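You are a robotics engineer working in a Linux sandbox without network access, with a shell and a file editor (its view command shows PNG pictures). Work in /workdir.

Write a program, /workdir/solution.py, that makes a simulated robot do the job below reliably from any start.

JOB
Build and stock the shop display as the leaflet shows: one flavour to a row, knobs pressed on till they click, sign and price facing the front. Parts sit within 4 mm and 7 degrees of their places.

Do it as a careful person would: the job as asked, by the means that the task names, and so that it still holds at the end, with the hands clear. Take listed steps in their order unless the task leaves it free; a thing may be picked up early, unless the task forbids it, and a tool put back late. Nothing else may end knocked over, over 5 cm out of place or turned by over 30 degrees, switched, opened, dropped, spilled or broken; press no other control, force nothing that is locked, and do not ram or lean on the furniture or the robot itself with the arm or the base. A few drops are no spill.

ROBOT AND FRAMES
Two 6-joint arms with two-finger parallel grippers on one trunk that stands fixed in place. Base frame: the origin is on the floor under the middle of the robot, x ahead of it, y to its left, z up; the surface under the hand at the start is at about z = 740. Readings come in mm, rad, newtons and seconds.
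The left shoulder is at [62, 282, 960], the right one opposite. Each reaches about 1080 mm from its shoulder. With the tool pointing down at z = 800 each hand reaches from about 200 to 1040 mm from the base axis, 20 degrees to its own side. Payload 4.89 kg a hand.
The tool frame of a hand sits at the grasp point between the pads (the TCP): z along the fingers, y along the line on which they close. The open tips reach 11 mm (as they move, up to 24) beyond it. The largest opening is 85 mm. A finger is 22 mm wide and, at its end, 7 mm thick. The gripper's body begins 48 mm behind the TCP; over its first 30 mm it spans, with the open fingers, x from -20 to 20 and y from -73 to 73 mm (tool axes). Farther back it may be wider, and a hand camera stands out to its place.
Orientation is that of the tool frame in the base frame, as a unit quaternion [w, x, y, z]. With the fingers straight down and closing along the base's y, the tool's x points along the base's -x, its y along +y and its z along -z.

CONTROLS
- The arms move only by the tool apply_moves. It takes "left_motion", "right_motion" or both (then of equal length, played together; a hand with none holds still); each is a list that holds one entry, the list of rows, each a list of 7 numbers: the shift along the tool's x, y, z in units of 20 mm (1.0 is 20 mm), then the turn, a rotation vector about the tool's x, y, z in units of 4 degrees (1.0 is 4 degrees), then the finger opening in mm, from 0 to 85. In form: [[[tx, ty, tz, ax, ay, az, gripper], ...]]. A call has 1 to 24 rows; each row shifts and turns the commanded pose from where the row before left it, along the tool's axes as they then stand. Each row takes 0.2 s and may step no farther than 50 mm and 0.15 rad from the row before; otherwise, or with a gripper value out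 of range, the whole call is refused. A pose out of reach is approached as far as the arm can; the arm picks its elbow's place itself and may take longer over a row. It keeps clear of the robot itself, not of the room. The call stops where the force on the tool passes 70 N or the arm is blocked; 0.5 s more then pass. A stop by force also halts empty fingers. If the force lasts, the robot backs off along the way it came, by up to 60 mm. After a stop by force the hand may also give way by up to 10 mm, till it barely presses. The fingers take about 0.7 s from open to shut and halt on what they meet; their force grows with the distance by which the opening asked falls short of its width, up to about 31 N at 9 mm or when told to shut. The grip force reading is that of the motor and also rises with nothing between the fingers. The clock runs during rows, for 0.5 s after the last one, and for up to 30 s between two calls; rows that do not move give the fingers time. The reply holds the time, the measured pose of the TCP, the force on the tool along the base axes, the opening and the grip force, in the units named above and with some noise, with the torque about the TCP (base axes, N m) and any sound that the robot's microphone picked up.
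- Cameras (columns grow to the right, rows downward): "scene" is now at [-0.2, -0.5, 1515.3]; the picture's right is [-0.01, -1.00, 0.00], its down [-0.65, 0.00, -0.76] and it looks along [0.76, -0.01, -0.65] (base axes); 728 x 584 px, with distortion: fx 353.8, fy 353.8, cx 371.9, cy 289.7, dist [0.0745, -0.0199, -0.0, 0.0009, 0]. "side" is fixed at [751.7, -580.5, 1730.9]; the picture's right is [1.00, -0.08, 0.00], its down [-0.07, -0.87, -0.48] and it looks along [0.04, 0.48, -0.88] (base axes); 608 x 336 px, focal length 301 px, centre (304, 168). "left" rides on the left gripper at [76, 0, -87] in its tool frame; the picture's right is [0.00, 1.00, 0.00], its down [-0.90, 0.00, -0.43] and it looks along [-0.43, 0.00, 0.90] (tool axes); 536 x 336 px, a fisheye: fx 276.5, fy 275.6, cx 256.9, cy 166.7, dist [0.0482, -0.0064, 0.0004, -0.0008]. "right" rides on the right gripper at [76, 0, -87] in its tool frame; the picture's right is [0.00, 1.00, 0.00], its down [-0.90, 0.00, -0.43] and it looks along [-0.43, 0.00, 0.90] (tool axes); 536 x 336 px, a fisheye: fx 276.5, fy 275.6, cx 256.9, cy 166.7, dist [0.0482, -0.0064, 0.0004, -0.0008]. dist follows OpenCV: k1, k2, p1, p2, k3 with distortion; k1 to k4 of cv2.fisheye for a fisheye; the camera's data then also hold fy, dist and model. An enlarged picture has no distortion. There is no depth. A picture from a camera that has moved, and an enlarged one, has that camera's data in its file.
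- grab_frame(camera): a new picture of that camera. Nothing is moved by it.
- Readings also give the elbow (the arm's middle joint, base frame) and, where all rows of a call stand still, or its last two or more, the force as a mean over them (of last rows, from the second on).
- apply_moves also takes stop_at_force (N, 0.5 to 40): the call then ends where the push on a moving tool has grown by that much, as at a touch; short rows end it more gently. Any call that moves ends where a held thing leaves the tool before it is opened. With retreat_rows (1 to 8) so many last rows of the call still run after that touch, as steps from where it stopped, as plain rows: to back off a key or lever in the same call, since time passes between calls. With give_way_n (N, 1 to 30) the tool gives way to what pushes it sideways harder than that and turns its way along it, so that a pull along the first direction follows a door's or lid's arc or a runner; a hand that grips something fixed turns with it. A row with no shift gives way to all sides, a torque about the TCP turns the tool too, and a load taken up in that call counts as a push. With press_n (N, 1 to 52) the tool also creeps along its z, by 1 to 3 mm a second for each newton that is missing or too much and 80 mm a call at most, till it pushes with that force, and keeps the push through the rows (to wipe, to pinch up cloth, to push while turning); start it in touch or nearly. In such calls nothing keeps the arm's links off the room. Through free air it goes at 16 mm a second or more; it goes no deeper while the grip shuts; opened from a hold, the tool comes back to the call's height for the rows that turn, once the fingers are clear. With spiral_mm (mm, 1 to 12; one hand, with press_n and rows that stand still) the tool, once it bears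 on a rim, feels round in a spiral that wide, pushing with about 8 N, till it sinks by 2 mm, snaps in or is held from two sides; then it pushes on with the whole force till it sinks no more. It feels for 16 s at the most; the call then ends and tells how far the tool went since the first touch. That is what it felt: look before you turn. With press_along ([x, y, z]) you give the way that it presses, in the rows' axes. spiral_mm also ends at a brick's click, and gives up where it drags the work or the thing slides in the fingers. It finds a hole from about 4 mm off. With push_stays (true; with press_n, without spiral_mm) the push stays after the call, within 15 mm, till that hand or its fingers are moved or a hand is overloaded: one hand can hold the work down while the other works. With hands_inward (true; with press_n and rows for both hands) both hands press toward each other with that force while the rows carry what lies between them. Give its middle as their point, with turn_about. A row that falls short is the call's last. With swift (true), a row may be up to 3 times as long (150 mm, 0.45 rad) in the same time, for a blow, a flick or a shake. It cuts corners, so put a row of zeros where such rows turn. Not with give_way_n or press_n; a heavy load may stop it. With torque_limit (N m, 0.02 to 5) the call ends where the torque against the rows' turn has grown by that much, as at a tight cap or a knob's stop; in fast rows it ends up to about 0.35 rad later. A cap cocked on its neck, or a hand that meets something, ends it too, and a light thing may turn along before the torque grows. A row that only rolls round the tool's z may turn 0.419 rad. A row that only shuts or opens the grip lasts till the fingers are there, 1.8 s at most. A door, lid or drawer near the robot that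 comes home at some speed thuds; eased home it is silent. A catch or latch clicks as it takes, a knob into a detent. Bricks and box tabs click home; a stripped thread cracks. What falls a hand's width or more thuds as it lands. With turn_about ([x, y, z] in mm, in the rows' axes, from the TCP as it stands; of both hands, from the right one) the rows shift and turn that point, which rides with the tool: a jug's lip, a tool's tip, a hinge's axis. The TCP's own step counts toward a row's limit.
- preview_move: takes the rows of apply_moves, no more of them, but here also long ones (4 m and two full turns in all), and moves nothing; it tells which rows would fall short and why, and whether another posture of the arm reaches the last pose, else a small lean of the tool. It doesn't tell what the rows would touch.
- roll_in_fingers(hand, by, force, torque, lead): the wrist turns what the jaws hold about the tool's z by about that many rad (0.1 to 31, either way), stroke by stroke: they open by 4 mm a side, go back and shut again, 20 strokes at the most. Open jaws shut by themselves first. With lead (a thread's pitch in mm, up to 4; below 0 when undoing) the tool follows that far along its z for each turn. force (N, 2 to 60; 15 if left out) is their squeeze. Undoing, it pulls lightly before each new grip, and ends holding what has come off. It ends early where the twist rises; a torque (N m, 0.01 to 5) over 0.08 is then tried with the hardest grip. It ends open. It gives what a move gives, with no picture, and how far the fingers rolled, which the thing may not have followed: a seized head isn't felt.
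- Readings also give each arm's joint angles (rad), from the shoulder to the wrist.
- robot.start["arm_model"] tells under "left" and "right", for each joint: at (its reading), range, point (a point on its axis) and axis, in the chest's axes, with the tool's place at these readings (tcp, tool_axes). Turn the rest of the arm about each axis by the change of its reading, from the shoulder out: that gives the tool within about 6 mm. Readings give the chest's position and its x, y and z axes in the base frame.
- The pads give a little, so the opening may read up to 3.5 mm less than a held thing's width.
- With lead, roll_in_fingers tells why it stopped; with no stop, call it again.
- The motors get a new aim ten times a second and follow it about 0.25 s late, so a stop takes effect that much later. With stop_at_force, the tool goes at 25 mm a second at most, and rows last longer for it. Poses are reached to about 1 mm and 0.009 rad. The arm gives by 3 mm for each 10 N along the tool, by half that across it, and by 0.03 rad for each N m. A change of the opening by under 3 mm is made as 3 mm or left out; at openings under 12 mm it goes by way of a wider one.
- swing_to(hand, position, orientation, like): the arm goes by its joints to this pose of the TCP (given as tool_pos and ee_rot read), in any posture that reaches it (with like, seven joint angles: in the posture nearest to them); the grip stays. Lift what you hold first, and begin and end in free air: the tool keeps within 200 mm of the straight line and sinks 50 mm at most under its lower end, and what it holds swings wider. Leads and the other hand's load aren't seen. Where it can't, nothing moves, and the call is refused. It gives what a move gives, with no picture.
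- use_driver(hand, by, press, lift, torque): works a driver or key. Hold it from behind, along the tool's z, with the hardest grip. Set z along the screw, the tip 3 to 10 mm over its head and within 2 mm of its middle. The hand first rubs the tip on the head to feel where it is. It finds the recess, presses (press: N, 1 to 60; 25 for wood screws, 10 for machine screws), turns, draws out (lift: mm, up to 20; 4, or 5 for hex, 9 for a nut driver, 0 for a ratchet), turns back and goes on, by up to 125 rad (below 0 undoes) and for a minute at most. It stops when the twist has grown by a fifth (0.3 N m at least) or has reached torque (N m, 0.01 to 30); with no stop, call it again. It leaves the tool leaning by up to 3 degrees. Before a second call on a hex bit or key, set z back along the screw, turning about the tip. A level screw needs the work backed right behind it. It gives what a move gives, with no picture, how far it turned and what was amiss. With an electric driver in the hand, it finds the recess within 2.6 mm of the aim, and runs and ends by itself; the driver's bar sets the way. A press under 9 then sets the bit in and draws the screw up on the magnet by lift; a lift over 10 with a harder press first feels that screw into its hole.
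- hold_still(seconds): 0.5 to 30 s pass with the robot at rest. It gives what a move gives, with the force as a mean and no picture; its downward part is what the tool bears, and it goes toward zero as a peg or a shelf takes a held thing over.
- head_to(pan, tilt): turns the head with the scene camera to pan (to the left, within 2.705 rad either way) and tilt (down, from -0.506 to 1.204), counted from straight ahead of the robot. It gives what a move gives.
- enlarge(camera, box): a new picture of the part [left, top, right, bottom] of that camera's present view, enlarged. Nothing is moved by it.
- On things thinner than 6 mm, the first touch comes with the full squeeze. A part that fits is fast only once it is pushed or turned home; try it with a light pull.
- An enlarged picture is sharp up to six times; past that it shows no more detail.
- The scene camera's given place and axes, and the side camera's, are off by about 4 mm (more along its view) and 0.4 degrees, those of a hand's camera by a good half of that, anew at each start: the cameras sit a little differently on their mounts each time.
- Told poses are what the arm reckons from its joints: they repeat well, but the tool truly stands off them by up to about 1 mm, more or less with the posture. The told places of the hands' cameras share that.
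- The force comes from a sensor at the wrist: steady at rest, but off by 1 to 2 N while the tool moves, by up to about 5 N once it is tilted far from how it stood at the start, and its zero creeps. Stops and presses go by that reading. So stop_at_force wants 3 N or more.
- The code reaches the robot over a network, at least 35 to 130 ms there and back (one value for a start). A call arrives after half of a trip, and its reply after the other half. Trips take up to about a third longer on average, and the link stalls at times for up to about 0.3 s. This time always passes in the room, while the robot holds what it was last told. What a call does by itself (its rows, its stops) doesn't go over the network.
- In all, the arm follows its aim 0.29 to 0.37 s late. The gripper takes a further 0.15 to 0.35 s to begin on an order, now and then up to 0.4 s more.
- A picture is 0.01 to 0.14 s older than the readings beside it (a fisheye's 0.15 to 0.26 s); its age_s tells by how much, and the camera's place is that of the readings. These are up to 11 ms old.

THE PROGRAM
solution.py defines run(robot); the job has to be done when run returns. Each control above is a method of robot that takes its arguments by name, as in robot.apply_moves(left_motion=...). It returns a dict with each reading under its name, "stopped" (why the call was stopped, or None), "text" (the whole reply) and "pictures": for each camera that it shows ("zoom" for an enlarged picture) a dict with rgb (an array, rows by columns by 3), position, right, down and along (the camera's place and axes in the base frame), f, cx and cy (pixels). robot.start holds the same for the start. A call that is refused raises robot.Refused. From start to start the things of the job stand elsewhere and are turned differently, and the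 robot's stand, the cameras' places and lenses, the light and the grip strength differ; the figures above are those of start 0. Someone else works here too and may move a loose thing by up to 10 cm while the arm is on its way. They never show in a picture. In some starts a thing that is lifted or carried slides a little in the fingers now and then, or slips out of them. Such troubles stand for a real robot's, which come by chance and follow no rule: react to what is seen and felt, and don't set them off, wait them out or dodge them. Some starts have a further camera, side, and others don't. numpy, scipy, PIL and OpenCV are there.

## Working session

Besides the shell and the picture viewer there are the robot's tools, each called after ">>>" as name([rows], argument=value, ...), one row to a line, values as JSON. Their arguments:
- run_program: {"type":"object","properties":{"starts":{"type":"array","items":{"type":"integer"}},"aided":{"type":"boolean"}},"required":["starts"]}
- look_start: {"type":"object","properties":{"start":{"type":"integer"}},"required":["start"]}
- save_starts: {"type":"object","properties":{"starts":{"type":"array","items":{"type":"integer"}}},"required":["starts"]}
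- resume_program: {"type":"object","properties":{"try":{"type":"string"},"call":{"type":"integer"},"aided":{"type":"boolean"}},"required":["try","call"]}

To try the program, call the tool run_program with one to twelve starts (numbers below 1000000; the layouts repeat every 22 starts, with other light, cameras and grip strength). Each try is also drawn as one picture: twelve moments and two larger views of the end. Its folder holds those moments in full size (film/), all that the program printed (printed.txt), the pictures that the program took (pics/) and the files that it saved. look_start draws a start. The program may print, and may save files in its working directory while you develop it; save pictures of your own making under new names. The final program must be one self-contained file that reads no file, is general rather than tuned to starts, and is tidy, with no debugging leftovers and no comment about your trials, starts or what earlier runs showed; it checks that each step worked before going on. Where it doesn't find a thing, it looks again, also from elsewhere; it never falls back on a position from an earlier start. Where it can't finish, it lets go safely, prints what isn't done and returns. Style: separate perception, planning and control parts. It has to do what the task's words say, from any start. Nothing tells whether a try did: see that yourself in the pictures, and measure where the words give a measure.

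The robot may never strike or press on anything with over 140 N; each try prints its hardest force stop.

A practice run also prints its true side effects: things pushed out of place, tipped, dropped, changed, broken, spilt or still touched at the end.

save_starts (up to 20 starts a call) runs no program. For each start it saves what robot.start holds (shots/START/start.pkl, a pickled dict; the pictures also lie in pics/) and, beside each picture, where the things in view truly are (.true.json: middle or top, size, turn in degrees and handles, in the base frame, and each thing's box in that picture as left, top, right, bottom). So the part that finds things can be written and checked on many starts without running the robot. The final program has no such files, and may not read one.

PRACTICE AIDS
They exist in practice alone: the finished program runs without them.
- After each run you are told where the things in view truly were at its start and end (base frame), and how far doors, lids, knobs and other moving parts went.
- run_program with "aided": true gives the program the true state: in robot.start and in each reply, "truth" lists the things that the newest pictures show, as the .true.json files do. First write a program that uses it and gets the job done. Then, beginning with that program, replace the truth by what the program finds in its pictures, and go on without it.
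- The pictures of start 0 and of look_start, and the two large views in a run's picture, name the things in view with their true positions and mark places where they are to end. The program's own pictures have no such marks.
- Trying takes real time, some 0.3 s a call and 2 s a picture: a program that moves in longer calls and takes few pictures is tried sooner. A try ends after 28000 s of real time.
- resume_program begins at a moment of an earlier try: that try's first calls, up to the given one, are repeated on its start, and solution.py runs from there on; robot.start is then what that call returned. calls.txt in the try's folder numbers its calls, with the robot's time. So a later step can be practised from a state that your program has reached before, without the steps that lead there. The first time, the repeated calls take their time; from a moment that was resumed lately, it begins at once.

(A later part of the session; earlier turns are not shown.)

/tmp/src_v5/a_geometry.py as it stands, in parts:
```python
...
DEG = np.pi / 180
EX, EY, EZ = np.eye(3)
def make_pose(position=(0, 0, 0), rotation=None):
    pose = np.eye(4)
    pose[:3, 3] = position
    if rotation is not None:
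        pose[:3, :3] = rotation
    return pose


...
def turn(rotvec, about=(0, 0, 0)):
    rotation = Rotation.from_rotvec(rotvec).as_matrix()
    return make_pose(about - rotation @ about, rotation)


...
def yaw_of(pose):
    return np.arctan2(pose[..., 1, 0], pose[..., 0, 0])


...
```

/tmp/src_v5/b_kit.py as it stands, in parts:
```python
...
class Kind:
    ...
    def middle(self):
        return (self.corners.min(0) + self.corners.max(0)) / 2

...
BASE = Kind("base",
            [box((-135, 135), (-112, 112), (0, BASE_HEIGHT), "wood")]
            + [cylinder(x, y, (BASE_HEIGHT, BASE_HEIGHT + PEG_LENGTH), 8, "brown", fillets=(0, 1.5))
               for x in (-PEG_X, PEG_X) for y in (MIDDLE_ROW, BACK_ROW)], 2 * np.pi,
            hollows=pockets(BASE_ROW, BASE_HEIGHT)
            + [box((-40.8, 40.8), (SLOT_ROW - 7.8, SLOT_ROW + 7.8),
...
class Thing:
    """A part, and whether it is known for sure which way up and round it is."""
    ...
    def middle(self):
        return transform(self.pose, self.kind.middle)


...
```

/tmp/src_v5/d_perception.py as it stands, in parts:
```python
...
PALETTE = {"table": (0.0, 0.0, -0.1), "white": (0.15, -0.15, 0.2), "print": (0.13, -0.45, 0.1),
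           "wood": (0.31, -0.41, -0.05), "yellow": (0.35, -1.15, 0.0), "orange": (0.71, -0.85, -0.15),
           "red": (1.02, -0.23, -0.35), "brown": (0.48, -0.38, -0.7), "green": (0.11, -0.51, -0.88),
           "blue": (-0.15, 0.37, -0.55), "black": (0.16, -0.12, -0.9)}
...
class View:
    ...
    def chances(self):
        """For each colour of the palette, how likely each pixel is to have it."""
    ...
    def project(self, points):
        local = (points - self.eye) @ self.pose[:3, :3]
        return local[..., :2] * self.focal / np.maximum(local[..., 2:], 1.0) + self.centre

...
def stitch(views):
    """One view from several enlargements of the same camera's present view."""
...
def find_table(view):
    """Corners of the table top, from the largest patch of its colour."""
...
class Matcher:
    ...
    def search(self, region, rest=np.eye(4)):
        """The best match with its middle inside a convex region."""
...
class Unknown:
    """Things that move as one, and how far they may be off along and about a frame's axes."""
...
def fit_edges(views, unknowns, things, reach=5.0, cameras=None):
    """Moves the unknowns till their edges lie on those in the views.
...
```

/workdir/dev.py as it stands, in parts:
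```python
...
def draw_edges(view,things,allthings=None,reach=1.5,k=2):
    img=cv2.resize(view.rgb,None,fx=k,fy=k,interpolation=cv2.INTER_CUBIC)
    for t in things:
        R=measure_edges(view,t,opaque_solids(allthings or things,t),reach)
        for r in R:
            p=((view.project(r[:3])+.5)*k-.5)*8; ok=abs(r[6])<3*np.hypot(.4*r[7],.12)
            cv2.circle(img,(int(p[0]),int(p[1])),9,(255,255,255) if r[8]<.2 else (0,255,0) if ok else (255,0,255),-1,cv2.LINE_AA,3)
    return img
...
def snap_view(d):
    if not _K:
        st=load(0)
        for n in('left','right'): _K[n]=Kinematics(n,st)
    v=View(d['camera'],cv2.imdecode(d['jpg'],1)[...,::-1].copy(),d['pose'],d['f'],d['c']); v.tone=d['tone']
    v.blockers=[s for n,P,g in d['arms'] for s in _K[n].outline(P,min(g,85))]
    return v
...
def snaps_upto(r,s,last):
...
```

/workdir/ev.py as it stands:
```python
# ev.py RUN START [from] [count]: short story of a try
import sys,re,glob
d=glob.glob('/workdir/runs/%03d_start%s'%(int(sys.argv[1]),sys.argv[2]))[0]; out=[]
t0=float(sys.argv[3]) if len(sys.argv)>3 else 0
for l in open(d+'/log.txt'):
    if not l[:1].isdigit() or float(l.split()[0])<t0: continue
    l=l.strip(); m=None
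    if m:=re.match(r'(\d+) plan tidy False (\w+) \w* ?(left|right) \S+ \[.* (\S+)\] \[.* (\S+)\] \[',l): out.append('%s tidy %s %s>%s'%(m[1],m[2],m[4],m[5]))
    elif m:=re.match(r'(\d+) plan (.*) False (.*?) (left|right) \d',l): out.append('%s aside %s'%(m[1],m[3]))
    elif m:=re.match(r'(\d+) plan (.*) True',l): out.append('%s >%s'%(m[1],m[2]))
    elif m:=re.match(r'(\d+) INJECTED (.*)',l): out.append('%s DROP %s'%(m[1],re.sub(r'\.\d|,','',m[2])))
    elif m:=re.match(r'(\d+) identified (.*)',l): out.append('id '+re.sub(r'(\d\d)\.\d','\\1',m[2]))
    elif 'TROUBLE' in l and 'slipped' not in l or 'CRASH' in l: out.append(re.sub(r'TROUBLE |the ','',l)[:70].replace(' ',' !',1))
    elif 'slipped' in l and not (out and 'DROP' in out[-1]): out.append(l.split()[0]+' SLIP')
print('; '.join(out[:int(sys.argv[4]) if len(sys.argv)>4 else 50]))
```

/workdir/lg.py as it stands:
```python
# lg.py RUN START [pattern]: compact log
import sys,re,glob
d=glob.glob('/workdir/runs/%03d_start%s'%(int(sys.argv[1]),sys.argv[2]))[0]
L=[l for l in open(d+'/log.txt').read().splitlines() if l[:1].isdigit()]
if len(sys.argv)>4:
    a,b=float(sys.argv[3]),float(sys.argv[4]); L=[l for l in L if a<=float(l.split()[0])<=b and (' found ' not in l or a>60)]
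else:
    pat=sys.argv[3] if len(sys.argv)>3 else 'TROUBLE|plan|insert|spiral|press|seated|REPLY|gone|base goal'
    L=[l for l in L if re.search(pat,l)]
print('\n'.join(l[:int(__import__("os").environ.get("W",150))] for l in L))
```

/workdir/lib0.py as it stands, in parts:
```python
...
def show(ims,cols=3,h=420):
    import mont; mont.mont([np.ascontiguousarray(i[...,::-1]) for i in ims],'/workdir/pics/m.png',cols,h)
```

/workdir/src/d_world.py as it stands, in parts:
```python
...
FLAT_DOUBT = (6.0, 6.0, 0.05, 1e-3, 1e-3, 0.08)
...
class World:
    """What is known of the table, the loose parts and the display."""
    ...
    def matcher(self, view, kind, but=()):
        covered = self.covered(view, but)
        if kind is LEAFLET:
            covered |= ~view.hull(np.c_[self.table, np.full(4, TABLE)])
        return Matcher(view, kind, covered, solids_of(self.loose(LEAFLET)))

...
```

>>> run_program(starts=[222,223,224,225,226,227,228,229,230,231,232,235])

```text
start 222: the program ran to its end; ended at 999 s after 512 calls; force stops 0; side effects: none; picture: runs/024_start222/film.png
truly, at the start (base frame, mm): display base middle [840.0, -150.0, 756.0], turned -90.0 degrees; short post middle [832.0, -339.0, 764.0], turned -147.0 degrees; short post middle [1085.0, -369.0, 764.0], turned -118.0 degrees; display shelf middle [679.0, -480.0, 746.0], turned -91.0 degrees; tall post middle [882.0, -396.0, 781.0], turned -79.0 degrees; tall post middle [600.0, -411.0, 781.0], turned 80.0 degrees; display shelf middle [817.0, -586.0, 746.0], turned -113.0 degrees; header sign middle [950.0, -461.0, 797.0], turned -84.0 degrees; price block middle [678.0, -134.0, 756.0], turned -85.0 degrees; spiral cracker tub middle [933.0, 58.0, 766.0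], turned -47.0 degrees; spiral cracker tub middle [940.0, 150.0, 766.0], turned -56.0 degrees; spiral cracker tub middle [668.0, -34.0, 766.0], turned 158.0 degrees; macaroni tub middle [794.0, 239.0, 766.0], turned 89.0 degrees; macaroni tub middle [701.0, 357.0, 766.0], turned 77.0 degrees; macaroni tub middle [901.0, 284.0, 766.0], turned 45.0 degrees; cheese stick tub middle [672.0, 78.0, 766.0], turned 164.0 degrees
truly, at the end (base frame, mm): display base middle [729.0, -150.0, 756.0], turned -91.0 degrees; short post middle [746.0, -32.0, 784.0], turned -108.0 degrees; short post middle [742.0, -268.0, 784.0], turned 155.0 degrees; display shelf middle [743.0, -150.0, 792.0], turned 89.0 degrees; tall post middle [812.0, -33.0, 801.0], turned -50.0 degrees; tall post middle [808.0, -269.0, 802.0], turned 89.0 degrees; display shelf middle [811.0, -152.0, 826.0], turned -91.0 degrees; header sign middle [810.0, -151.0, 889.0], turned -91.0 degrees; price block middle [632.0, -148.0, 768.0], turned -91.0 degrees; spiral cracker tub middle [677.0, -148.0, 778.0], turned -58.0 degrees; spiral cracker tub middle [679.0, -81.0, 778.0], turned -16.0 degrees; spiral cracker tub middle [677.0, -217.0, 778.0], turned 138.0 degrees; macaroni tub middle [741.0, -218.0, 816.0], turned 68.0 degrees; macaroni tub middle [744.0, -83.0, 816.0], turned 34.0 degrees; macaroni tub middle [743.0, -151.0, 816.0], turned 74.0 degrees; cheese stick tub middle [811.0, -152.0, 850.0], turned -177.0 degrees
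The display is built and stocked.

start 223: the program ran to its end; ended at 1069 s after 551 calls; force stops 0; side effects: none; picture: runs/024_start223/film.png
truly, at the start (base frame, mm): display base middle [865.0, -125.0, 756.0], turned 1.0 degrees; short post middle [913.0, -344.0, 764.0], turned -27.0 degrees; short post middle [815.0, -667.0, 764.0], turned -49.0 degrees; display shelf middle [670.0, -530.0, 746.0], turned -97.0 degrees; tall post middle [852.0, -392.0, 781.0], turned 100.0 degrees; tall post middle [914.0, -535.0, 781.0], turned 58.0 degrees; display shelf middle [775.0, -455.0, 746.0], turned -91.0 degrees; header sign middle [985.0, -492.0, 797.0], turned -95.0 degrees; price block middle [663.0, -81.0, 756.0], turned -160.0 degrees; spiral cracker tub middle [735.0, 155.0, 766.0], turned 15.0 degrees; spiral cracker tub middle [920.0, 171.0, 766.0], turned -92.0 degrees; spiral cracker tub middle [746.0, 266.0, 766.0], turned 102.0 degrees; macaroni tub middle [975.0, 353.0, 766.0], turned -16.0 degrees; macaroni tub middle [1020.0, 230.0, 766.0], turned 24.0 degrees; macaroni tub middle [755.0, 52.0, 766.0], turned -39.0 degrees; cheese stick tub middle [930.0, 59.0, 766.0], turned -59.0 degrees
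truly, at the end (base frame, mm): display base middle [741.0, -123.0, 756.0], turned -81.0 degrees; short post middle [737.0, -4.0, 784.0], turned -8.0 degrees; short post middle [776.0, -237.0, 784.0], turned -19.0 degrees; display shelf middle [822.0, -110.0, 826.0], turned 99.0 degrees; tall post middle [803.0, 6.0, 801.0], turned 128.0 degrees; tall post middle [840.0, -227.0, 801.0], turned 85.0 degrees; display shelf middle [756.0, -121.0, 792.0], turned 99.0 degrees; header sign middle [821.0, -110.0, 889.0], turned -81.0 degrees; price block middle [645.0, -138.0, 768.0], turned -81.0 degrees; spiral cracker tub middle [702.0, -198.0, 778.0], turned -5.0 degrees; spiral cracker tub middle [690.0, -131.0, 778.0], turned -42.0 degrees; spiral cracker tub middle [681.0, -65.0, 778.0], turned 80.0 degrees; macaroni tub middle [745.0, -54.0, 816.0], turned 23.0 degrees; macaroni tub middle [756.0, -120.0, 816.0], turned 2.0 degrees; macaroni tub middle [766.0, -188.0, 816.0], turned -31.0 degrees; cheese stick tub middle [832.0, -176.0, 850.0], turned -90.0 degrees
The display is built and stocked.

start 224: the program ran to its end; ended at 1100 s after 565 calls; force stops 0; side effects: none; picture: runs/024_start224/film.png
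truly, at the start (base frame, mm): display base middle [851.0, -55.0, 756.0], turned -90.0 degrees; short post middle [642.0, -58.0, 764.0], turned 66.0 degrees; short post middle [1048.0, -385.0, 764.0], turned -154.0 degrees; display shelf middle [665.0, -363.0, 746.0], turned -94.0 degrees; tall post middle [919.0, -260.0, 781.0], turned -59.0 degrees; tall post middle [870.0, -382.0, 781.0], turned 120.0 degrees; display shelf middle [787.0, -350.0, 746.0], turned -90.0 degrees; header sign middle [967.0, -376.0, 797.0], turned -89.0 degrees; price block middle [621.0, 114.0, 756.0], turned -116.0 degrees; spiral cracker tub middle [876.0, 310.0, 766.0], turned 169.0 degrees; spiral cracker tub middle [720.0, 307.0, 766.0], turned -5.0 degrees; spiral cracker tub middle [802.0, 168.0, 766.0], turned -114.0 degrees; macaroni tub middle [693.0, 91.0, 766.0], turned 176.0 degrees; macaroni tub middle [973.0, 345.0, 766.0], turned -43.0 degrees; macaroni tub middle [718.0, 202.0, 766.0], turned -117.0 degrees; cheese stick tub middle [919.0, 227.0, 766.0], turned 134.0 degrees
truly, at the end (base frame, mm): display base middle [754.0, -56.0, 756.0], turned -90.0 degrees; short post middle [770.0, 62.0, 784.0], turned 121.0 degrees; short post middle [769.0, -174.0, 784.0], turned -144.0 degrees; display shelf middle [836.0, -56.0, 826.0], turned 90.0 degrees; tall post middle [836.0, 62.0, 801.0], turned -29.0 degrees; tall post middle [835.0, -174.0, 801.0], turned 140.0 degrees; display shelf middle [769.0, -57.0, 792.0], turned 90.0 degrees; header sign middle [835.0, -56.0, 889.0], turned -90.0 degrees; price block middle [657.0, -56.0, 768.0], turned -90.0 degrees; spiral cracker tub middle [704.0, 12.0, 778.0], turned 140.0 degrees; spiral cracker tub middle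 [703.0, -56.0, 778.0], turned 24.0 degrees; spiral cracker tub middle [703.0, -124.0, 778.0], turned -114.0 degrees; macaroni tub middle [768.0, 12.0, 816.0], turned 156.0 degrees; macaroni tub middle [769.0, -57.0, 816.0], turned -13.0 degrees; macaroni tub middle [769.0, -124.0, 816.0], turned -116.0 degrees; cheese stick tub middle [835.0, -124.0, 850.0], turned 104.0 degrees
The display is built and stocked.

start 225: the program ran to its end; ended at 1282 s after 613 calls; force stops 0; side effects: show macaroni2 on the floor; picture: runs/024_start225/film.png
truly, at the start (base frame, mm): display base middle [877.0, -135.0, 756.0], turned -94.0 degrees; short post middle [626.0, -331.0, 764.0], turned -163.0 degrees; short post middle [871.0, -377.0, 764.0], turned -157.0 degrees; display shelf middle [687.0, -489.0, 746.0], turned -90.0 degrees; tall post middle [870.0, -451.0, 781.0], turned -164.0 degrees; tall post middle [785.0, -695.0, 781.0], turned 10.0 degrees; display shelf middle [771.0, -461.0, 746.0], turned -91.0 degrees; header sign middle [1037.0, -457.0, 797.0], turned -85.0 degrees; price block middle [659.0, -158.0, 756.0], turned -168.0 degrees; spiral cracker tub middle [973.0, 117.0, 766.0], turned 38.0 degrees; spiral cracker tub middle [657.0, 366.0, 766.0], turned -127.0 degrees; spiral cracker tub middle [819.0, 65.0, 766.0], turned -127.0 degrees; macaroni tub middle [855.0, 217.0, 766.0], turned 75.0 degrees; macaroni tub middle [683.0, 133.0, 766.0], turned -58.0 degrees; macaroni tub middle [664.0, 257.0, 766.0], turned 134.0 degrees; cheese stick tub middle [708.0, 19.0, 766.0], turned -88.0 degrees
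truly, at the end (base frame, mm): display base middle [741.0, -106.0, 756.0], turned -95.0 degrees; short post middle [766.0, 10.0, 784.0], turned -136.0 degrees; short post middle [747.0, -225.0, 784.0], turned -139.0 degrees; display shelf middle [823.0, -112.0, 826.0], turned 85.0 degrees; tall post middle [832.0, 5.0, 801.0], turned -89.0 degrees; tall post middle [813.0, -230.0, 801.0], turned 47.0 degrees; display shelf middle [756.0, -107.0, 792.0], turned 85.0 degrees; header sign middle [1037.0, -457.0, 797.0], turned -85.0 degrees; price block middle [939.0, -388.0, 756.0], turned -94.0 degrees; spiral cracker tub middle [973.0, 117.0, 766.0], turned 38.0 degrees; spiral cracker tub middle [659.0, 373.0, 766.0], turned -126.0 degrees; spiral cracker tub middle [819.0, 65.0, 766.0], turned -127.0 degrees; macaroni tub middle [756.0, -107.0, 816.0], turned 41.0 degrees; macaroni tub middle [752.0, -175.0, 816.0], turned -62.0 degrees; macaroni tub middle [896.0, -86.0, 26.0], turned -85.0 degrees; cheese stick tub middle [828.0, -45.0, 850.0], turned -66.0 degrees
Not done: left red tub not in its place, right brown tub not in its place, middle brown tub not in its place, left brown tub not in its place, price block not in its place, header sign not in its place (last trouble: no way to get at the red tub)

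start 226: the program ran to its end; ended at 1097 s after 574 calls; force stops 0; side effects: none; picture: runs/024_start226/film.png
truly, at the start (base frame, mm): display base middle [870.0, -9.0, 756.0], turned -85.0 degrees; short post middle [1075.0, -279.0, 764.0], turned 17.0 degrees; short post middle [669.0, -270.0, 764.0], turned 137.0 degrees; display shelf middle [731.0, -327.0, 746.0], turned -90.0 degrees; tall post middle [930.0, -471.0, 781.0], turned -114.0 degrees; tall post middle [961.0, -327.0, 781.0], turned 178.0 degrees; display shelf middle [847.0, -313.0, 746.0], turned -95.0 degrees; header sign middle [1006.0, -356.0, 797.0], turned -89.0 degrees; price block middle [689.0, 135.0, 756.0], turned 72.0 degrees; spiral cracker tub middle [808.0, 206.0, 766.0], turned -164.0 degrees; spiral cracker tub middle [714.0, 440.0, 766.0], turned -55.0 degrees; spiral cracker tub middle [1066.0, 352.0, 766.0], turned 81.0 degrees; macaroni tub middle [966.0, 362.0, 766.0], turned -30.0 degrees; macaroni tub middle [869.0, 406.0, 766.0], turned 57.0 degrees; macaroni tub middle [719.0, 269.0, 766.0], turned 129.0 degrees; cheese stick tub middle [929.0, 229.0, 766.0], turned 170.0 degrees
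truly, at the end (base frame, mm): display base middle [788.0, -13.0, 756.0], turned -89.0 degrees; short post middle [806.0, -131.0, 784.0], turned 21.0 degrees; short post middle [800.0, 106.0, 784.0], turned 169.0 degrees; display shelf middle [869.0, -11.0, 826.0], turned 91.0 degrees; tall post middle [871.0, -129.0, 801.0], turned -94.0 degrees; tall post middle [866.0, 107.0, 801.0], turned -161.0 degrees; display shelf middle [803.0, -12.0, 792.0], turned -88.0 degrees; header sign middle [869.0, -11.0, 889.0], turned -89.0 degrees; price block middle [691.0, -16.0, 768.0], turned -88.0 degrees; spiral cracker tub middle [738.0, -82.0, 778.0], turned -163.0 degrees; spiral cracker tub middle [736.0, -14.0, 778.0], turned -33.0 degrees; spiral cracker tub middle [734.0, 54.0, 778.0], turned 52.0 degrees; macaroni tub middle [803.0, -12.0, 816.0], turned 3.0 degrees; macaroni tub middle [802.0, 56.0, 816.0], turned 18.0 degrees; macaroni tub middle [805.0, -79.0, 816.0], turned 119.0 degrees; cheese stick tub middle [869.0, -78.0, 850.0], turned 152.0 degrees
The display is built and stocked.

start 227: the program ran to its end; ended at 1012 s after 530 calls; force stops 0; side effects: none; picture: runs/024_start227/film.png
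truly, at the start (base frame, mm): display base middle [840.0, -150.0, 756.0], turned -90.0 degrees; short post middle [886.0, -572.0, 764.0], turned -87.0 degrees; short post middle [804.0, -374.0, 764.0], turned 63.0 degrees; display shelf middle [658.0, -495.0, 746.0], turned -85.0 degrees; tall post middle [1021.0, -359.0, 781.0], turned -50.0 degrees; tall post middle [1107.0, -414.0, 781.0], turned -19.0 degrees; display shelf middle [807.0, -565.0, 746.0], turned -92.0 degrees; header sign middle [948.0, -485.0, 797.0], turned -94.0 degrees; price block middle [671.0, -125.0, 756.0], turned 120.0 degrees; spiral cracker tub middle [855.0, 139.0, 766.0], turned -40.0 degrees; spiral cracker tub middle [674.0, -20.0, 766.0], turned -78.0 degrees; spiral cracker tub middle [944.0, 68.0, 766.0], turned -82.0 degrees; macaroni tub middle [894.0, 261.0, 766.0], turned -100.0 degrees; macaroni tub middle [660.0, 125.0, 766.0], turned 25.0 degrees; macaroni tub middle [734.0, 348.0, 766.0], turned 128.0 degrees; cheese stick tub middle [1052.0, 225.0, 766.0], turned 96.0 degrees
truly, at the end (base frame, mm): display base middle [762.0, -58.0, 756.0], turned -90.0 degrees; short post middle [777.0, -176.0, 784.0], turned -58.0 degrees; short post middle [777.0, 60.0, 784.0], turned 98.0 degrees; display shelf middle [777.0, -58.0, 792.0], turned 90.0 degrees; tall post middle [843.0, 60.0, 801.0], turned 11.0 degrees; tall post middle [843.0, -177.0, 801.0], turned 93.0 degrees; display shelf middle [843.0, -58.0, 826.0], turned 90.0 degrees; header sign middle [842.0, -59.0, 889.0], turned -90.0 degrees; price block middle [665.0, -57.0, 768.0], turned -90.0 degrees; spiral cracker tub middle [710.0, -58.0, 778.0], turned 40.0 degrees; spiral cracker tub middle [710.0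, -126.0, 778.0], turned -88.0 degrees; spiral cracker tub middle [711.0, 9.0, 778.0], turned -33.0 degrees; macaroni tub middle [778.0, -58.0, 816.0], turned -70.0 degrees; macaroni tub middle [777.0, -126.0, 816.0], turned 24.0 degrees; macaroni tub middle [777.0, 10.0, 816.0], turned 88.0 degrees; cheese stick tub middle [843.0, -57.0, 850.0], turned 46.0 degrees
The display is built and stocked.

start 228: the program ran to its end; ended at 1145 s after 607 calls; force stops 0; side effects: none; picture: runs/024_start228/film.png
truly, at the start (base frame, mm): display base middle [881.0, -46.0, 756.0], turned -91.0 degrees; short post middle [673.0, 18.0, 764.0], turned 33.0 degrees; short post middle [837.0, -250.0, 764.0], turned -155.0 degrees; display shelf middle [670.0, -348.0, 746.0], turned -93.0 degrees; tall post middle [891.0, -501.0, 781.0], turned -13.0 degrees; tall post middle [917.0, -311.0, 781.0], turned 89.0 degrees; display shelf middle [767.0, -366.0, 746.0], turned -94.0 degrees; header sign middle [1029.0, -359.0, 797.0], turned -122.0 degrees; price block middle [717.0, 89.0, 756.0], turned -90.0 degrees; spiral cracker tub middle [1034.0, 332.0, 766.0], turned 10.0 degrees; spiral cracker tub middle [637.0, 319.0, 766.0], turned 97.0 degrees; spiral cracker tub middle [814.0, 216.0, 766.0], turned -97.0 degrees; macaroni tub middle [938.0, 244.0, 766.0], turned -174.0 degrees; macaroni tub middle [822.0, 465.0, 766.0], turned 42.0 degrees; macaroni tub middle [690.0, 199.0, 766.0], turned -134.0 degrees; cheese stick tub middle [902.0, 159.0, 766.0], turned -147.0 degrees
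truly, at the end (base frame, mm): display base middle [753.0, -62.0, 756.0], turned -91.0 degrees; short post middle [769.0, 56.0, 784.0], turned 46.0 degrees; short post middle [767.0, -179.0, 784.0], turned -116.0 degrees; display shelf middle [767.0, -62.0, 792.0], turned 90.0 degrees; tall post middle [832.0, -181.0, 801.0], turned 7.0 degrees; tall post middle [834.0, 55.0, 801.0], turned 108.0 degrees; display shelf middle [834.0, -63.0, 826.0], turned 89.0 degrees; header sign middle [833.0, -62.0, 889.0], turned -91.0 degrees; price block middle [656.0, -60.0, 768.0], turned -91.0 degrees; spiral cracker tub middle [702.0, 7.0, 778.0], turned -21.0 degrees; spiral cracker tub middle [701.0, -62.0, 778.0], turned 128.0 degrees; spiral cracker tub middle [700.0, -129.0, 778.0], turned -98.0 degrees; macaroni tub middle [768.0, -63.0, 816.0], turned -145.0 degrees; macaroni tub middle [768.0, 6.0, 816.0], turned 1.0 degrees; macaroni tub middle [766.0, -131.0, 816.0], turned -142.0 degrees; cheese stick tub middle [834.0, -62.0, 850.0], turned 162.0 degrees
The display is built and stocked.

start 229: the program ran to its end; ended at 1055 s after 600 calls; force stops 0; side effects: none; picture: runs/024_start229/film.png
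truly, at the start (base frame, mm): display base middle [846.0, -97.0, 756.0], turned -86.0 degrees; short post middle [1000.0, -545.0, 764.0], turned -119.0 degrees; short post middle [858.0, -378.0, 764.0], turned 107.0 degrees; display shelf middle [672.0, -454.0, 746.0], turned -81.0 degrees; tall post middle [1043.0, -416.0, 781.0], turned -128.0 degrees; tall post middle [853.0, -298.0, 781.0], turned -77.0 degrees; display shelf middle [773.0, -416.0, 746.0], turned -93.0 degrees; header sign middle [929.0, -449.0, 797.0], turned -92.0 degrees; price block middle [663.0, -90.0, 756.0], turned -14.0 degrees; spiral cracker tub middle [1005.0, 164.0, 766.0], turned -178.0 degrees; spiral cracker tub middle [885.0, 208.0, 766.0], turned -139.0 degrees; spiral cracker tub middle [807.0, 121.0, 766.0], turned 20.0 degrees; macaroni tub middle [664.0, 378.0, 766.0], turned 100.0 degrees; macaroni tub middle [681.0, 198.0, 766.0], turned -79.0 degrees; macaroni tub middle [623.0, 102.0, 766.0], turned -113.0 degrees; cheese stick tub middle [797.0, 274.0, 766.0], turned 130.0 degrees
truly, at the end (base frame, mm): display base middle [756.0, -82.0, 756.0], turned -86.0 degrees; short post middle [780.0, -199.0, 784.0], turned -93.0 degrees; short post middle [763.0, 36.0, 784.0], turned 140.0 degrees; display shelf middle [837.0, -77.0, 826.0], turned 94.0 degrees; tall post middle [845.0, -194.0, 801.0], turned -25.0 degrees; tall post middle [829.0, 41.0, 801.0], turned -53.0 degrees; display shelf middle [772.0, -82.0, 792.0], turned 94.0 degrees; header sign middle [837.0, -76.0, 889.0], turned -86.0 degrees; price block middle [659.0, -90.0, 768.0], turned -86.0 degrees; spiral cracker tub middle [701.0, -17.0, 778.0], turned 154.0 degrees; spiral cracker tub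 middle [705.0, -85.0, 778.0], turned 153.0 degrees; spiral cracker tub middle [710.0, -153.0, 778.0], turned 64.0 degrees; macaroni tub middle [766.0, -13.0, 816.0], turned 64.0 degrees; macaroni tub middle [771.0, -82.0, 816.0], turned -86.0 degrees; macaroni tub middle [776.0, -150.0, 816.0], turned -124.0 degrees; cheese stick tub middle [837.0, -76.0, 850.0], turned 75.0 degrees
The display is built and stocked.

start 230: the program ran to its end; ended at 993 s after 517 calls; force stops 0; side effects: none; picture: runs/024_start230/film.png
truly, at the start (base frame, mm): display base middle [823.0, -124.0, 756.0], turned -89.0 degrees; short post middle [1085.0, -361.0, 764.0], turned -101.0 degrees; short post middle [1066.0, -307.0, 764.0], turned -3.0 degrees; display shelf middle [677.0, -497.0, 746.0], turned -89.0 degrees; tall post middle [855.0, -678.0, 781.0], turned 89.0 degrees; tall post middle [991.0, -214.0, 781.0], turned -154.0 degrees; display shelf middle [868.0, -457.0, 746.0], turned -84.0 degrees; header sign middle [960.0, -437.0, 797.0], turned -90.0 degrees; price block middle [653.0, -43.0, 756.0], turned -156.0 degrees; spiral cracker tub middle [755.0, 384.0, 766.0], turned -32.0 degrees; spiral cracker tub middle [717.0, 261.0, 766.0], turned -99.0 degrees; spiral cracker tub middle [646.0, 155.0, 766.0], turned 117.0 degrees; macaroni tub middle [981.0, 182.0, 766.0], turned 145.0 degrees; macaroni tub middle [630.0, 266.0, 766.0], turned 164.0 degrees; macaroni tub middle [886.0, 182.0, 766.0], turned -124.0 degrees; cheese stick tub middle [910.0, 91.0, 766.0], turned -26.0 degrees
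truly, at the end (base frame, mm): display base middle [754.0, -78.0, 756.0], turned -89.0 degrees; short post middle [772.0, -196.0, 784.0], turned -130.0 degrees; short post middle [766.0, 40.0, 784.0], turned 39.0 degrees; display shelf middle [835.0, -76.0, 826.0], turned 91.0 degrees; tall post middle [837.0, -195.0, 801.0], turned 130.0 degrees; tall post middle [832.0, 41.0, 801.0], turned -173.0 degrees; display shelf middle [769.0, -78.0, 792.0], turned 92.0 degrees; header sign middle [835.0, -76.0, 889.0], turned -89.0 degrees; price block middle [657.0, -80.0, 768.0], turned -89.0 degrees; spiral cracker tub middle [701.0, -11.0, 778.0], turned -71.0 degrees; spiral cracker tub middle [703.0, -80.0, 778.0], turned -67.0 degrees; spiral cracker tub middle [704.0, -147.0, 778.0], turned 89.0 degrees; macaroni tub middle [768.0, -77.0, 816.0], turned -174.0 degrees; macaroni tub middle [767.0, -10.0, 816.0], turned 156.0 degrees; macaroni tub middle [770.0, -146.0, 816.0], turned -131.0 degrees; cheese stick tub middle [836.0, -144.0, 850.0], turned -54.0 degrees
The display is built and stocked.

start 231: the program ran to its end; ended at 179 s after 92 calls; force stops 0; side effects: none; picture: runs/024_start231/film.png
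truly, at the start (base frame, mm): display base middle [879.0, -45.0, 756.0], turned -88.0 degrees; short post middle [884.0, -257.0, 764.0], turned 164.0 degrees; short post middle [836.0, -269.0, 764.0], turned -101.0 degrees; display shelf middle [666.0, -459.0, 746.0], turned -94.0 degrees; tall post middle [889.0, -394.0, 781.0], turned -74.0 degrees; tall post middle [862.0, -340.0, 781.0], turned -64.0 degrees; display shelf middle [770.0, -374.0, 746.0], turned -91.0 degrees; header sign middle [969.0, -334.0, 797.0], turned -102.0 degrees; price block middle [694.0, 35.0, 756.0], turned -31.0 degrees; spiral cracker tub middle [879.0, 470.0, 766.0], turned -65.0 degrees; spiral cracker tub middle [646.0, 434.0, 766.0], turned -9.0 degrees; spiral cracker tub middle [981.0, 206.0, 766.0], turned 90.0 degrees; macaroni tub middle [911.0, 143.0, 766.0], turned 89.0 degrees; macaroni tub middle [848.0, 241.0, 766.0], turned 71.0 degrees; macaroni tub middle [752.0, 426.0, 766.0], turned -23.0 degrees; cheese stick tub middle [1020.0, 332.0, 766.0], turned 141.0 degrees
truly, at the end (base frame, mm): display base middle [879.0, -45.0, 756.0], turned -88.0 degrees; short post middle [884.0, -257.0, 764.0], turned 164.0 degrees; short post middle [836.0, -269.0, 764.0], turned -101.0 degrees; display shelf middle [666.0, -459.0, 746.0], turned -94.0 degrees; tall post middle [889.0, -394.0, 781.0], turned -74.0 degrees; tall post middle [862.0, -340.0, 781.0], turned -64.0 degrees; display shelf middle [770.0, -374.0, 746.0], turned -91.0 degrees; header sign middle [969.0, -334.0, 797.0], turned -102.0 degrees; price block middle [694.0, 35.0, 756.0], turned -31.0 degrees; spiral cracker tub middle [879.0, 470.0, 766.0], turned -65.0 degrees; spiral cracker tub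 middle [646.0, 434.0, 766.0], turned -9.0 degrees; spiral cracker tub middle [981.0, 206.0, 766.0], turned 90.0 degrees; macaroni tub middle [911.0, 143.0, 766.0], turned 89.0 degrees; macaroni tub middle [848.0, 241.0, 766.0], turned 71.0 degrees; macaroni tub middle [752.0, 426.0, 766.0], turned -23.0 degrees; cheese stick tub middle [1020.0, 332.0, 766.0], turned 141.0 degrees
Not done: left tall post not in its place, right tall post not in its place, left short post not in its place, right short post not in its place, middle shelf not in its place, top shelf not in its place, left knob not in its place, right knob not in its place, right yellow tub not in its place, middle yellow tub not in its place, left yellow tub not in its place, right red tub not in its place, middle red tub not in its place, left red tub not in its place, right brown tub not in its place, middle brown tub not in its place, left brown tub not in its place, price block not in its place, header sign not in its place (last trouble: the base is not to be seen)

start 232: the program ran to its end; ended at 978 s after 505 calls; force stops 0; side effects: none; picture: runs/024_start232/film.png
truly, at the start (base frame, mm): display base middle [839.0, -1.0, 756.0], turned -88.0 degrees; short post middle [1083.0, -229.0, 764.0], turned -124.0 degrees; short post middle [884.0, -444.0, 764.0], turned -84.0 degrees; display shelf middle [646.0, -346.0, 746.0], turned -89.0 degrees; tall post middle [894.0, -375.0, 781.0], turned -132.0 degrees; tall post middle [933.0, -560.0, 781.0], turned -36.0 degrees; display shelf middle [805.0, -407.0, 746.0], turned -93.0 degrees; header sign middle [946.0, -359.0, 797.0], turned -91.0 degrees; price block middle [662.0, -49.0, 756.0], turned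 132.0 degrees; spiral cracker tub middle [733.0, 308.0, 766.0], turned -151.0 degrees; spiral cracker tub middle [879.0, 282.0, 766.0], turned 97.0 degrees; spiral cracker tub middle [646.0, 304.0, 766.0], turned 158.0 degrees; macaroni tub middle [985.0, 314.0, 766.0], turned -41.0 degrees; macaroni tub middle [949.0, 190.0, 766.0], turned -89.0 degrees; macaroni tub middle [711.0, 451.0, 766.0], turned -61.0 degrees; cheese stick tub middle [803.0, 198.0, 766.0], turned -93.0 degrees
truly, at the end (base frame, mm): display base middle [739.0, -34.0, 756.0], turned -89.0 degrees; short post middle [756.0, -152.0, 784.0], turned 111.0 degrees; short post middle [752.0, 84.0, 784.0], turned -44.0 degrees; display shelf middle [754.0, -34.0, 792.0], turned 91.0 degrees; tall post middle [818.0, 85.0, 801.0], turned -92.0 degrees; tall post middle [822.0, -151.0, 801.0], turned 25.0 degrees; display shelf middle [821.0, -32.0, 826.0], turned 91.0 degrees; header sign middle [820.0, -33.0, 889.0], turned -89.0 degrees; price block middle [643.0, -35.0, 768.0], turned -89.0 degrees; spiral cracker tub middle [687.0, -35.0, 778.0], turned -119.0 degrees; spiral cracker tub middle [687.0, 33.0, 778.0], turned 68.0 degrees; spiral cracker tub middle [689.0, -103.0, 778.0], turned 148.0 degrees; macaroni tub middle [753.0, -35.0, 816.0], turned 0.0 degrees; macaroni tub middle [754.0, -101.0, 816.0], turned -99.0 degrees; macaroni tub middle [753.0, 34.0, 816.0], turned -100.0 degrees; cheese stick tub middle [821.0, -99.0, 850.0], turned -112.0 degrees
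The display is built and stocked.

start 235: the program ran to its end; ended at 1050 s after 550 calls; force stops 0; side effects: none; picture: runs/024_start235/film.png
truly, at the start (base frame, mm): display base middle [871.0, -4.0, 756.0], turned -88.0 degrees; short post middle [982.0, -334.0, 764.0], turned -172.0 degrees; short post middle [989.0, -269.0, 764.0], turned 158.0 degrees; display shelf middle [678.0, -344.0, 746.0], turned -93.0 degrees; tall post middle [850.0, -195.0, 781.0], turned -174.0 degrees; tall post middle [860.0, -481.0, 781.0], turned -53.0 degrees; display shelf middle [782.0, -299.0, 746.0], turned -90.0 degrees; header sign middle [937.0, -325.0, 797.0], turned -90.0 degrees; price block middle [692.0, 28.0, 756.0], turned 157.0 degrees; spiral cracker tub middle [867.0, 530.0, 766.0], turned 166.0 degrees; spiral cracker tub middle [655.0, 109.0, 766.0], turned 105.0 degrees; spiral cracker tub middle [952.0, 271.0, 766.0], turned 59.0 degrees; macaroni tub middle [952.0, 443.0, 766.0], turned -40.0 degrees; macaroni tub middle [770.0, 247.0, 766.0], turned -163.0 degrees; macaroni tub middle [755.0, 483.0, 766.0], turned 145.0 degrees; cheese stick tub middle [857.0, 421.0, 766.0], turned 77.0 degrees
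truly, at the end (base frame, mm): display base middle [730.0, -3.0, 756.0], turned -90.0 degrees; short post middle [746.0, -121.0, 784.0], turned -162.0 degrees; short post middle [744.0, 115.0, 784.0], turned -151.0 degrees; display shelf middle [811.0, -3.0, 826.0], turned 90.0 degrees; tall post middle [810.0, 115.0, 801.0], turned -154.0 degrees; tall post middle [811.0, -121.0, 801.0], turned -33.0 degrees; display shelf middle [745.0, -3.0, 792.0], turned 90.0 degrees; header sign middle [811.0, -3.0, 889.0], turned -90.0 degrees; price block middle [633.0, -3.0, 768.0], turned -89.0 degrees; spiral cracker tub middle [678.0, 65.0, 778.0], turned 117.0 degrees; spiral cracker tub middle [678.0, -71.0, 778.0], turned 116.0 degrees; spiral cracker tub middle [679.0, -4.0, 778.0], turned 89.0 degrees; macaroni tub middle [746.0, 65.0, 816.0], turned -19.0 degrees; macaroni tub middle [745.0, -70.0, 816.0], turned -174.0 degrees; macaroni tub middle [745.0, -3.0, 816.0], turned 156.0 degrees; cheese stick tub middle [811.0, -3.0, 850.0], turned 17.0 degrees
The display is built and stocked.
```

```bash
cd /workdir; python3 ev.py 024 225 | cut -c1-1500; python3 lg.py 024 231 0 40 | grep -v settle | cut -c1-200 | head -40; for s in 222 223 224 226 227 228 229 230 232 235; do echo == $s $(grep -h "TROUBLE" runs/024_start$s/log.txt | head -12); done
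```

```text
id price block up 1.00 [660 -157 756]; 125 !yellow tub has moved; 251 >left tall post; 285 >right tall post; 325 >left short post; 357 >right short post; 392 >middle shelf; 438 >top shelf; 487 >left knob; 528 >right knob; 589 >right yellow tub; 624 >middle yellow tub; 672 >left yellow tub; 717 >right red tub; 752 >middle red tub; 799 >left red tub; 828 SLIP; id None [763 -39 816]; id None [1147 -206 754]; id None [785 -137 838]; id None [645 -109 770]; id None [1048 -229 766]; id None [1196 188 754]; 1008 !no red tub is to be found; id None [763 -39 816]; id None [1147 -206 754]; id red tub up -1.00 [786 -149 786]; 1126 !no way to get at red tub; id None [786 -149 786]; 1144 !red tub is not seen from close by; id None [763 -39 816]; id red tub up -1.00 [785 -133 786]; 1247 !no way to get at red tub; id red tub up -1.00 [782 -151 786]; 1266 !no way to get at red tub; 1266 !no way to get at red tub; 1266 !no way to get at red tub; 1266 !no way to get at red tub; 1266 !no way to get at red tub; 1266 !no way to get at red tub; 1266 !no way to get at red tub; 1266 !no way to get at red tub; 1266 !no way to get at red tub; 1266 !no way to get at red tub; 1266 !no way to get at red tub; 1266 !no way to get at red tub
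8 pic 3 scene
8 pic 4 scene
8 pic 5 scene
8 TROUBLE the base is not to be seen 
8 pic 6 scene
8 pic 7 scene
8 pic 8 scene
8 TROUBLE the base is not to be seen 
8 pic 9 scene
8 pic 10 scene
8 pic 11 scene
8 TROUBLE the base is not to be seen 
8 pic 12 scene
8 pic 13 scene
8 pic 14 scene
8 TROUBLE the base is not to be seen 
8 pic 15 scene
8 pic 16 scene
8 pic 17 scene
8 TROUBLE the base is not to be seen 
8 pic 18 scene
8 pic 19 scene
8 pic 20 scene
8 TROUBLE the base is not to be seen 
8 pic 21 scene
8 pic 22 scene
8 pic 23 scene
8 TROUBLE the base is not to be seen 
8 pic 24 scene
8 pic 25 scene
8 pic 26 scene
8 TROUBLE the base is not to be seen 
8 pic 27 scene
8 pic 28 scene
8 pic 29 scene
8 TROUBLE the base is not to be seen 
8 pic 30 scene
8 pic 31 scene
8 pic 32 scene
8 TROUBLE the base is not to be seen 
== 222 77 TROUBLE the brown tub is not where it was
== 223
== 224 427 TROUBLE the shelf is not where it was
== 226 219 TROUBLE the base has moved 221 TROUBLE the base is not where it was
== 227 607 TROUBLE the yellow tub has moved
== 228 975 TROUBLE the price block slipped in the fingers 1055 TROUBLE the header sign slipped in the fingers
== 229 369 TROUBLE the shelf slipped in the fingers 720 TROUBLE the red tub has moved
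== 230
== 232
== 235
```

```bash
cd /workdir && python3 - <<'EOF'
from dev import *
S=snaps_upto(24,'231',8); sc=[n for n in S if S[n]['camera']=='scene']
v=stitch([snap_view(S[n]) for n in sc[:3]]); v.blockers=snap_view(S[sc[0]]).blockers
print(v.tone,[S[n]['tone'] for n in sc[:3]])
names=list(PALETTE); lab=np.argmax([v.chances[n] for n in names],0)
col=np.array([(120,160,200),(255,255,255),(200,230,150),(220,180,120),(255,255,0),(255,140,0),(255,0,0),(110,60,20),(0,120,0),(0,0,255),(0,0,0)],np.uint8)
show([v.rgb,col[lab]],1,420)
EOF
```

```text
[-0.17983538  0.0685675   6.159166  ] [array([-0.18641216,  0.07367484,  6.122924  ], dtype=float32), array([-0.18115264,  0.07102065,  6.1583095 ], dtype=float32), array([-0.17619036,  0.06616512,  6.2075367 ], dtype=float32)]
```

View /workdir/pics/m.png

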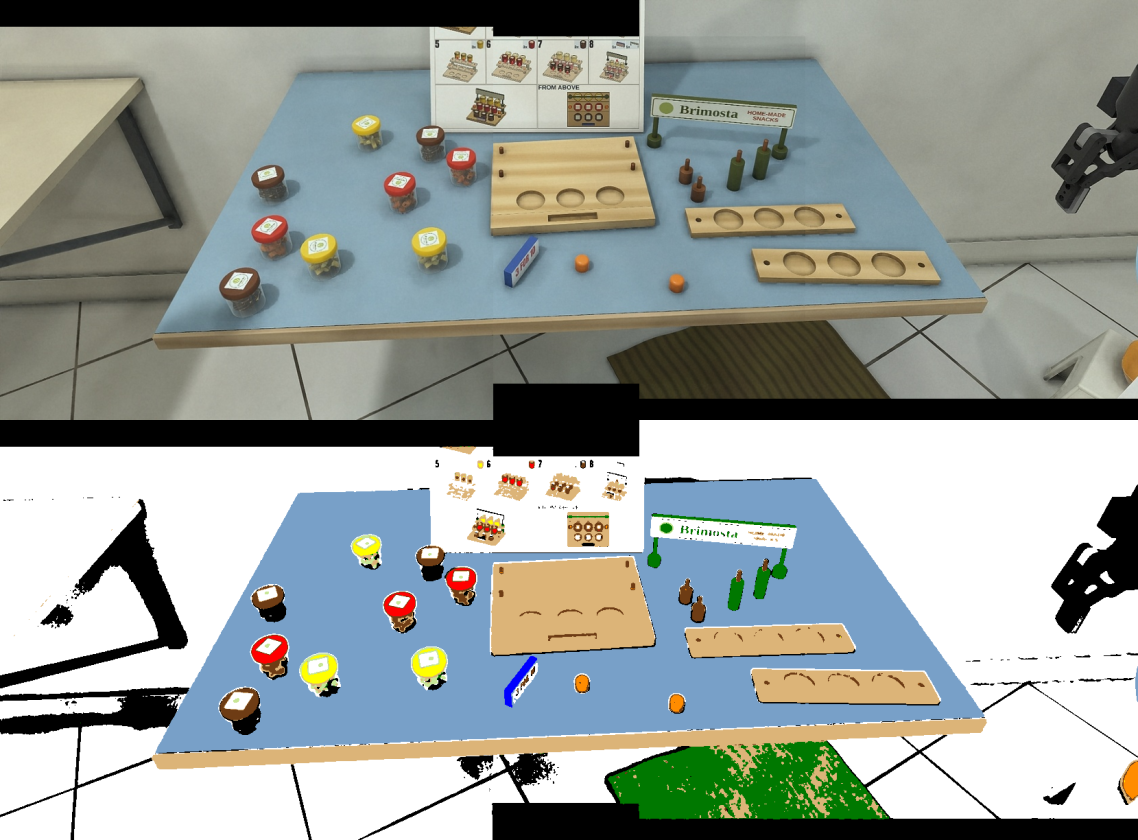

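```bash
cd /workdir && python3 - <<'EOF'
from dev import *
S=snaps_upto(24,'231',8); sc=[n for n in S if S[n]['camera']=='scene']
v=stitch([snap_view(S[n]) for n in sc[:3]]); v.blockers=snap_view(S[sc[0]]).blockers
W=World(); W.table=find_table(v); print(W.table)
m=W.matcher(v,BASE).search(W.table); print(m.pose[:2,3],yaw_of(m.pose)/DEG,m.score,m.share)
ims=[]
for p in (m.pose,m.pose@turn(EZ*np.pi)):
    t=Thing(BASE,p); u=Unknown([t],make_pose(p[:3,3]),FLAT_DOUBT); fit_edges([v],[u],[],4.0); print(t.pose[:2,3],yaw_of(t.pose)/DEG,u.agreement,u.count)
    im=draw_edges(v,[t],[t],1.5,2); q=(v.project(t.middle())*2).astype(int); ims.append(im[q[1]-220:q[1]+220,q[0]-320:q[0]+320])
show(ims,2,440)
EOF
grep -h "calibration" runs/02[234]_*/log.txt | awk '{printf "%s ", $3}'; python3 - <<'EOF'
from dev import *
for r,s in [(24,x) for x in (222,223,224,225,226,227,228,229,230,232,235)]+[(23,x) for x in range(212,222)]:
    S=snaps_upto(r,str(s),8); sc=[n for n in S if S[n]['camera']=='scene']
    v=stitch([snap_view(S[n]) for n in sc[:3]]); v.blockers=snap_view(S[sc[0]]).blockers; v.tone=S[sc[1]]['tone']
    W=World(); W.table=find_table(v); m=W.matcher(v,BASE).search(W.table); o=[]
    for p in (m.pose,m.pose@turn(EZ*np.pi)):
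        t=Thing(BASE,p); u=Unknown([t],make_pose(p[:3,3]),FLAT_DOUBT); fit_edges([v],[u],[],4.0); o.append((round(yaw_of(t.pose)/DEG),round(u.agreement,2)))
    print(s,round(m.score,2),o,flush=True)
EOF
```

```text
[[ 622.11529541  557.50396729]
 [ 625.86224365 -665.72930908]
 [1340.80493164 -663.53936768]
 [1337.05810547  559.69390869]]
[906.11529541 -45.72930908] -89.05462488035737 0.8127595606673886 0.9999999921675559
[905.99131054 -47.07649213] -88.3239880521554 0.4630281690140845 568
[908.06137673 -47.09942199] 91.62300376954536 0.49295774647887325 568
0.97 0.92 0.98 0.98 0.98 0.98 0.98 0.84 0.85 0.98 0.96 0.98 0.98 0.98 0.98 0.93 0.98 0.96 0.98 0.98 0.98 0.96 0.98 0.98 0.98 0.98 0.98 0.98 0.96 0.96 0.98 222 0.87 [(-90, np.float64(0.87)), (90, np.float64(0.57))]
223 0.84 [(1, np.float64(0.93)), (-179, np.float64(0.6))]
224 0.83 [(-90, np.float64(0.86)), (90, np.float64(0.56))]
225 0.86 [(-94, np.float64(0.9)), (86, np.float64(0.58))]
226 0.88 [(-85, np.float64(0.89)), (95, np.float64(0.56))]
227 0.83 [(-90, np.float64(0.79)), (90, np.float64(0.38))]
228 0.88 [(-91, np.float64(0.91)), (89, np.float64(0.62))]
229 0.85 [(-86, np.float64(0.87)), (94, np.float64(0.54))]
230 0.84 [(-89, np.float64(0.88)), (91, np.float64(0.59))]
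232 0.85 [(-88, np.float64(0.82)), (92, np.float64(0.48))]
235 0.84 [(-88, np.float64(0.88)), (92, np.float64(0.56))]
212 0.87 [(-90, np.float64(0.88)), (90, np.float64(0.57))]
213 0.86 [(-88, np.float64(0.89)), (92, np.float64(0.56))]
214 0.8 [(-90, np.float64(0.85)), (90, np.float64(0.51))]
215 0.88 [(-93, np.float64(0.89)), (87, np.float64(0.6))]
216 0.76 [(-90, np.float64(0.52)), (90, np.float64(0.25))]
217 0.87 [(-84, np.float64(0.82)), (97, np.float64(0.53))]
218 0.83 [(-97, np.float64(0.88)), (83, np.float64(0.44))]
219 0.81 [(-93, np.float64(0.88)), (87, np.float64(0.53))]
220 0.88 [(-93, np.float64(0.9)), (87, np.float64(0.62))]
221 0.86 [(-90, np.float64(0.87)), (90, np.float64(0.53))]
```

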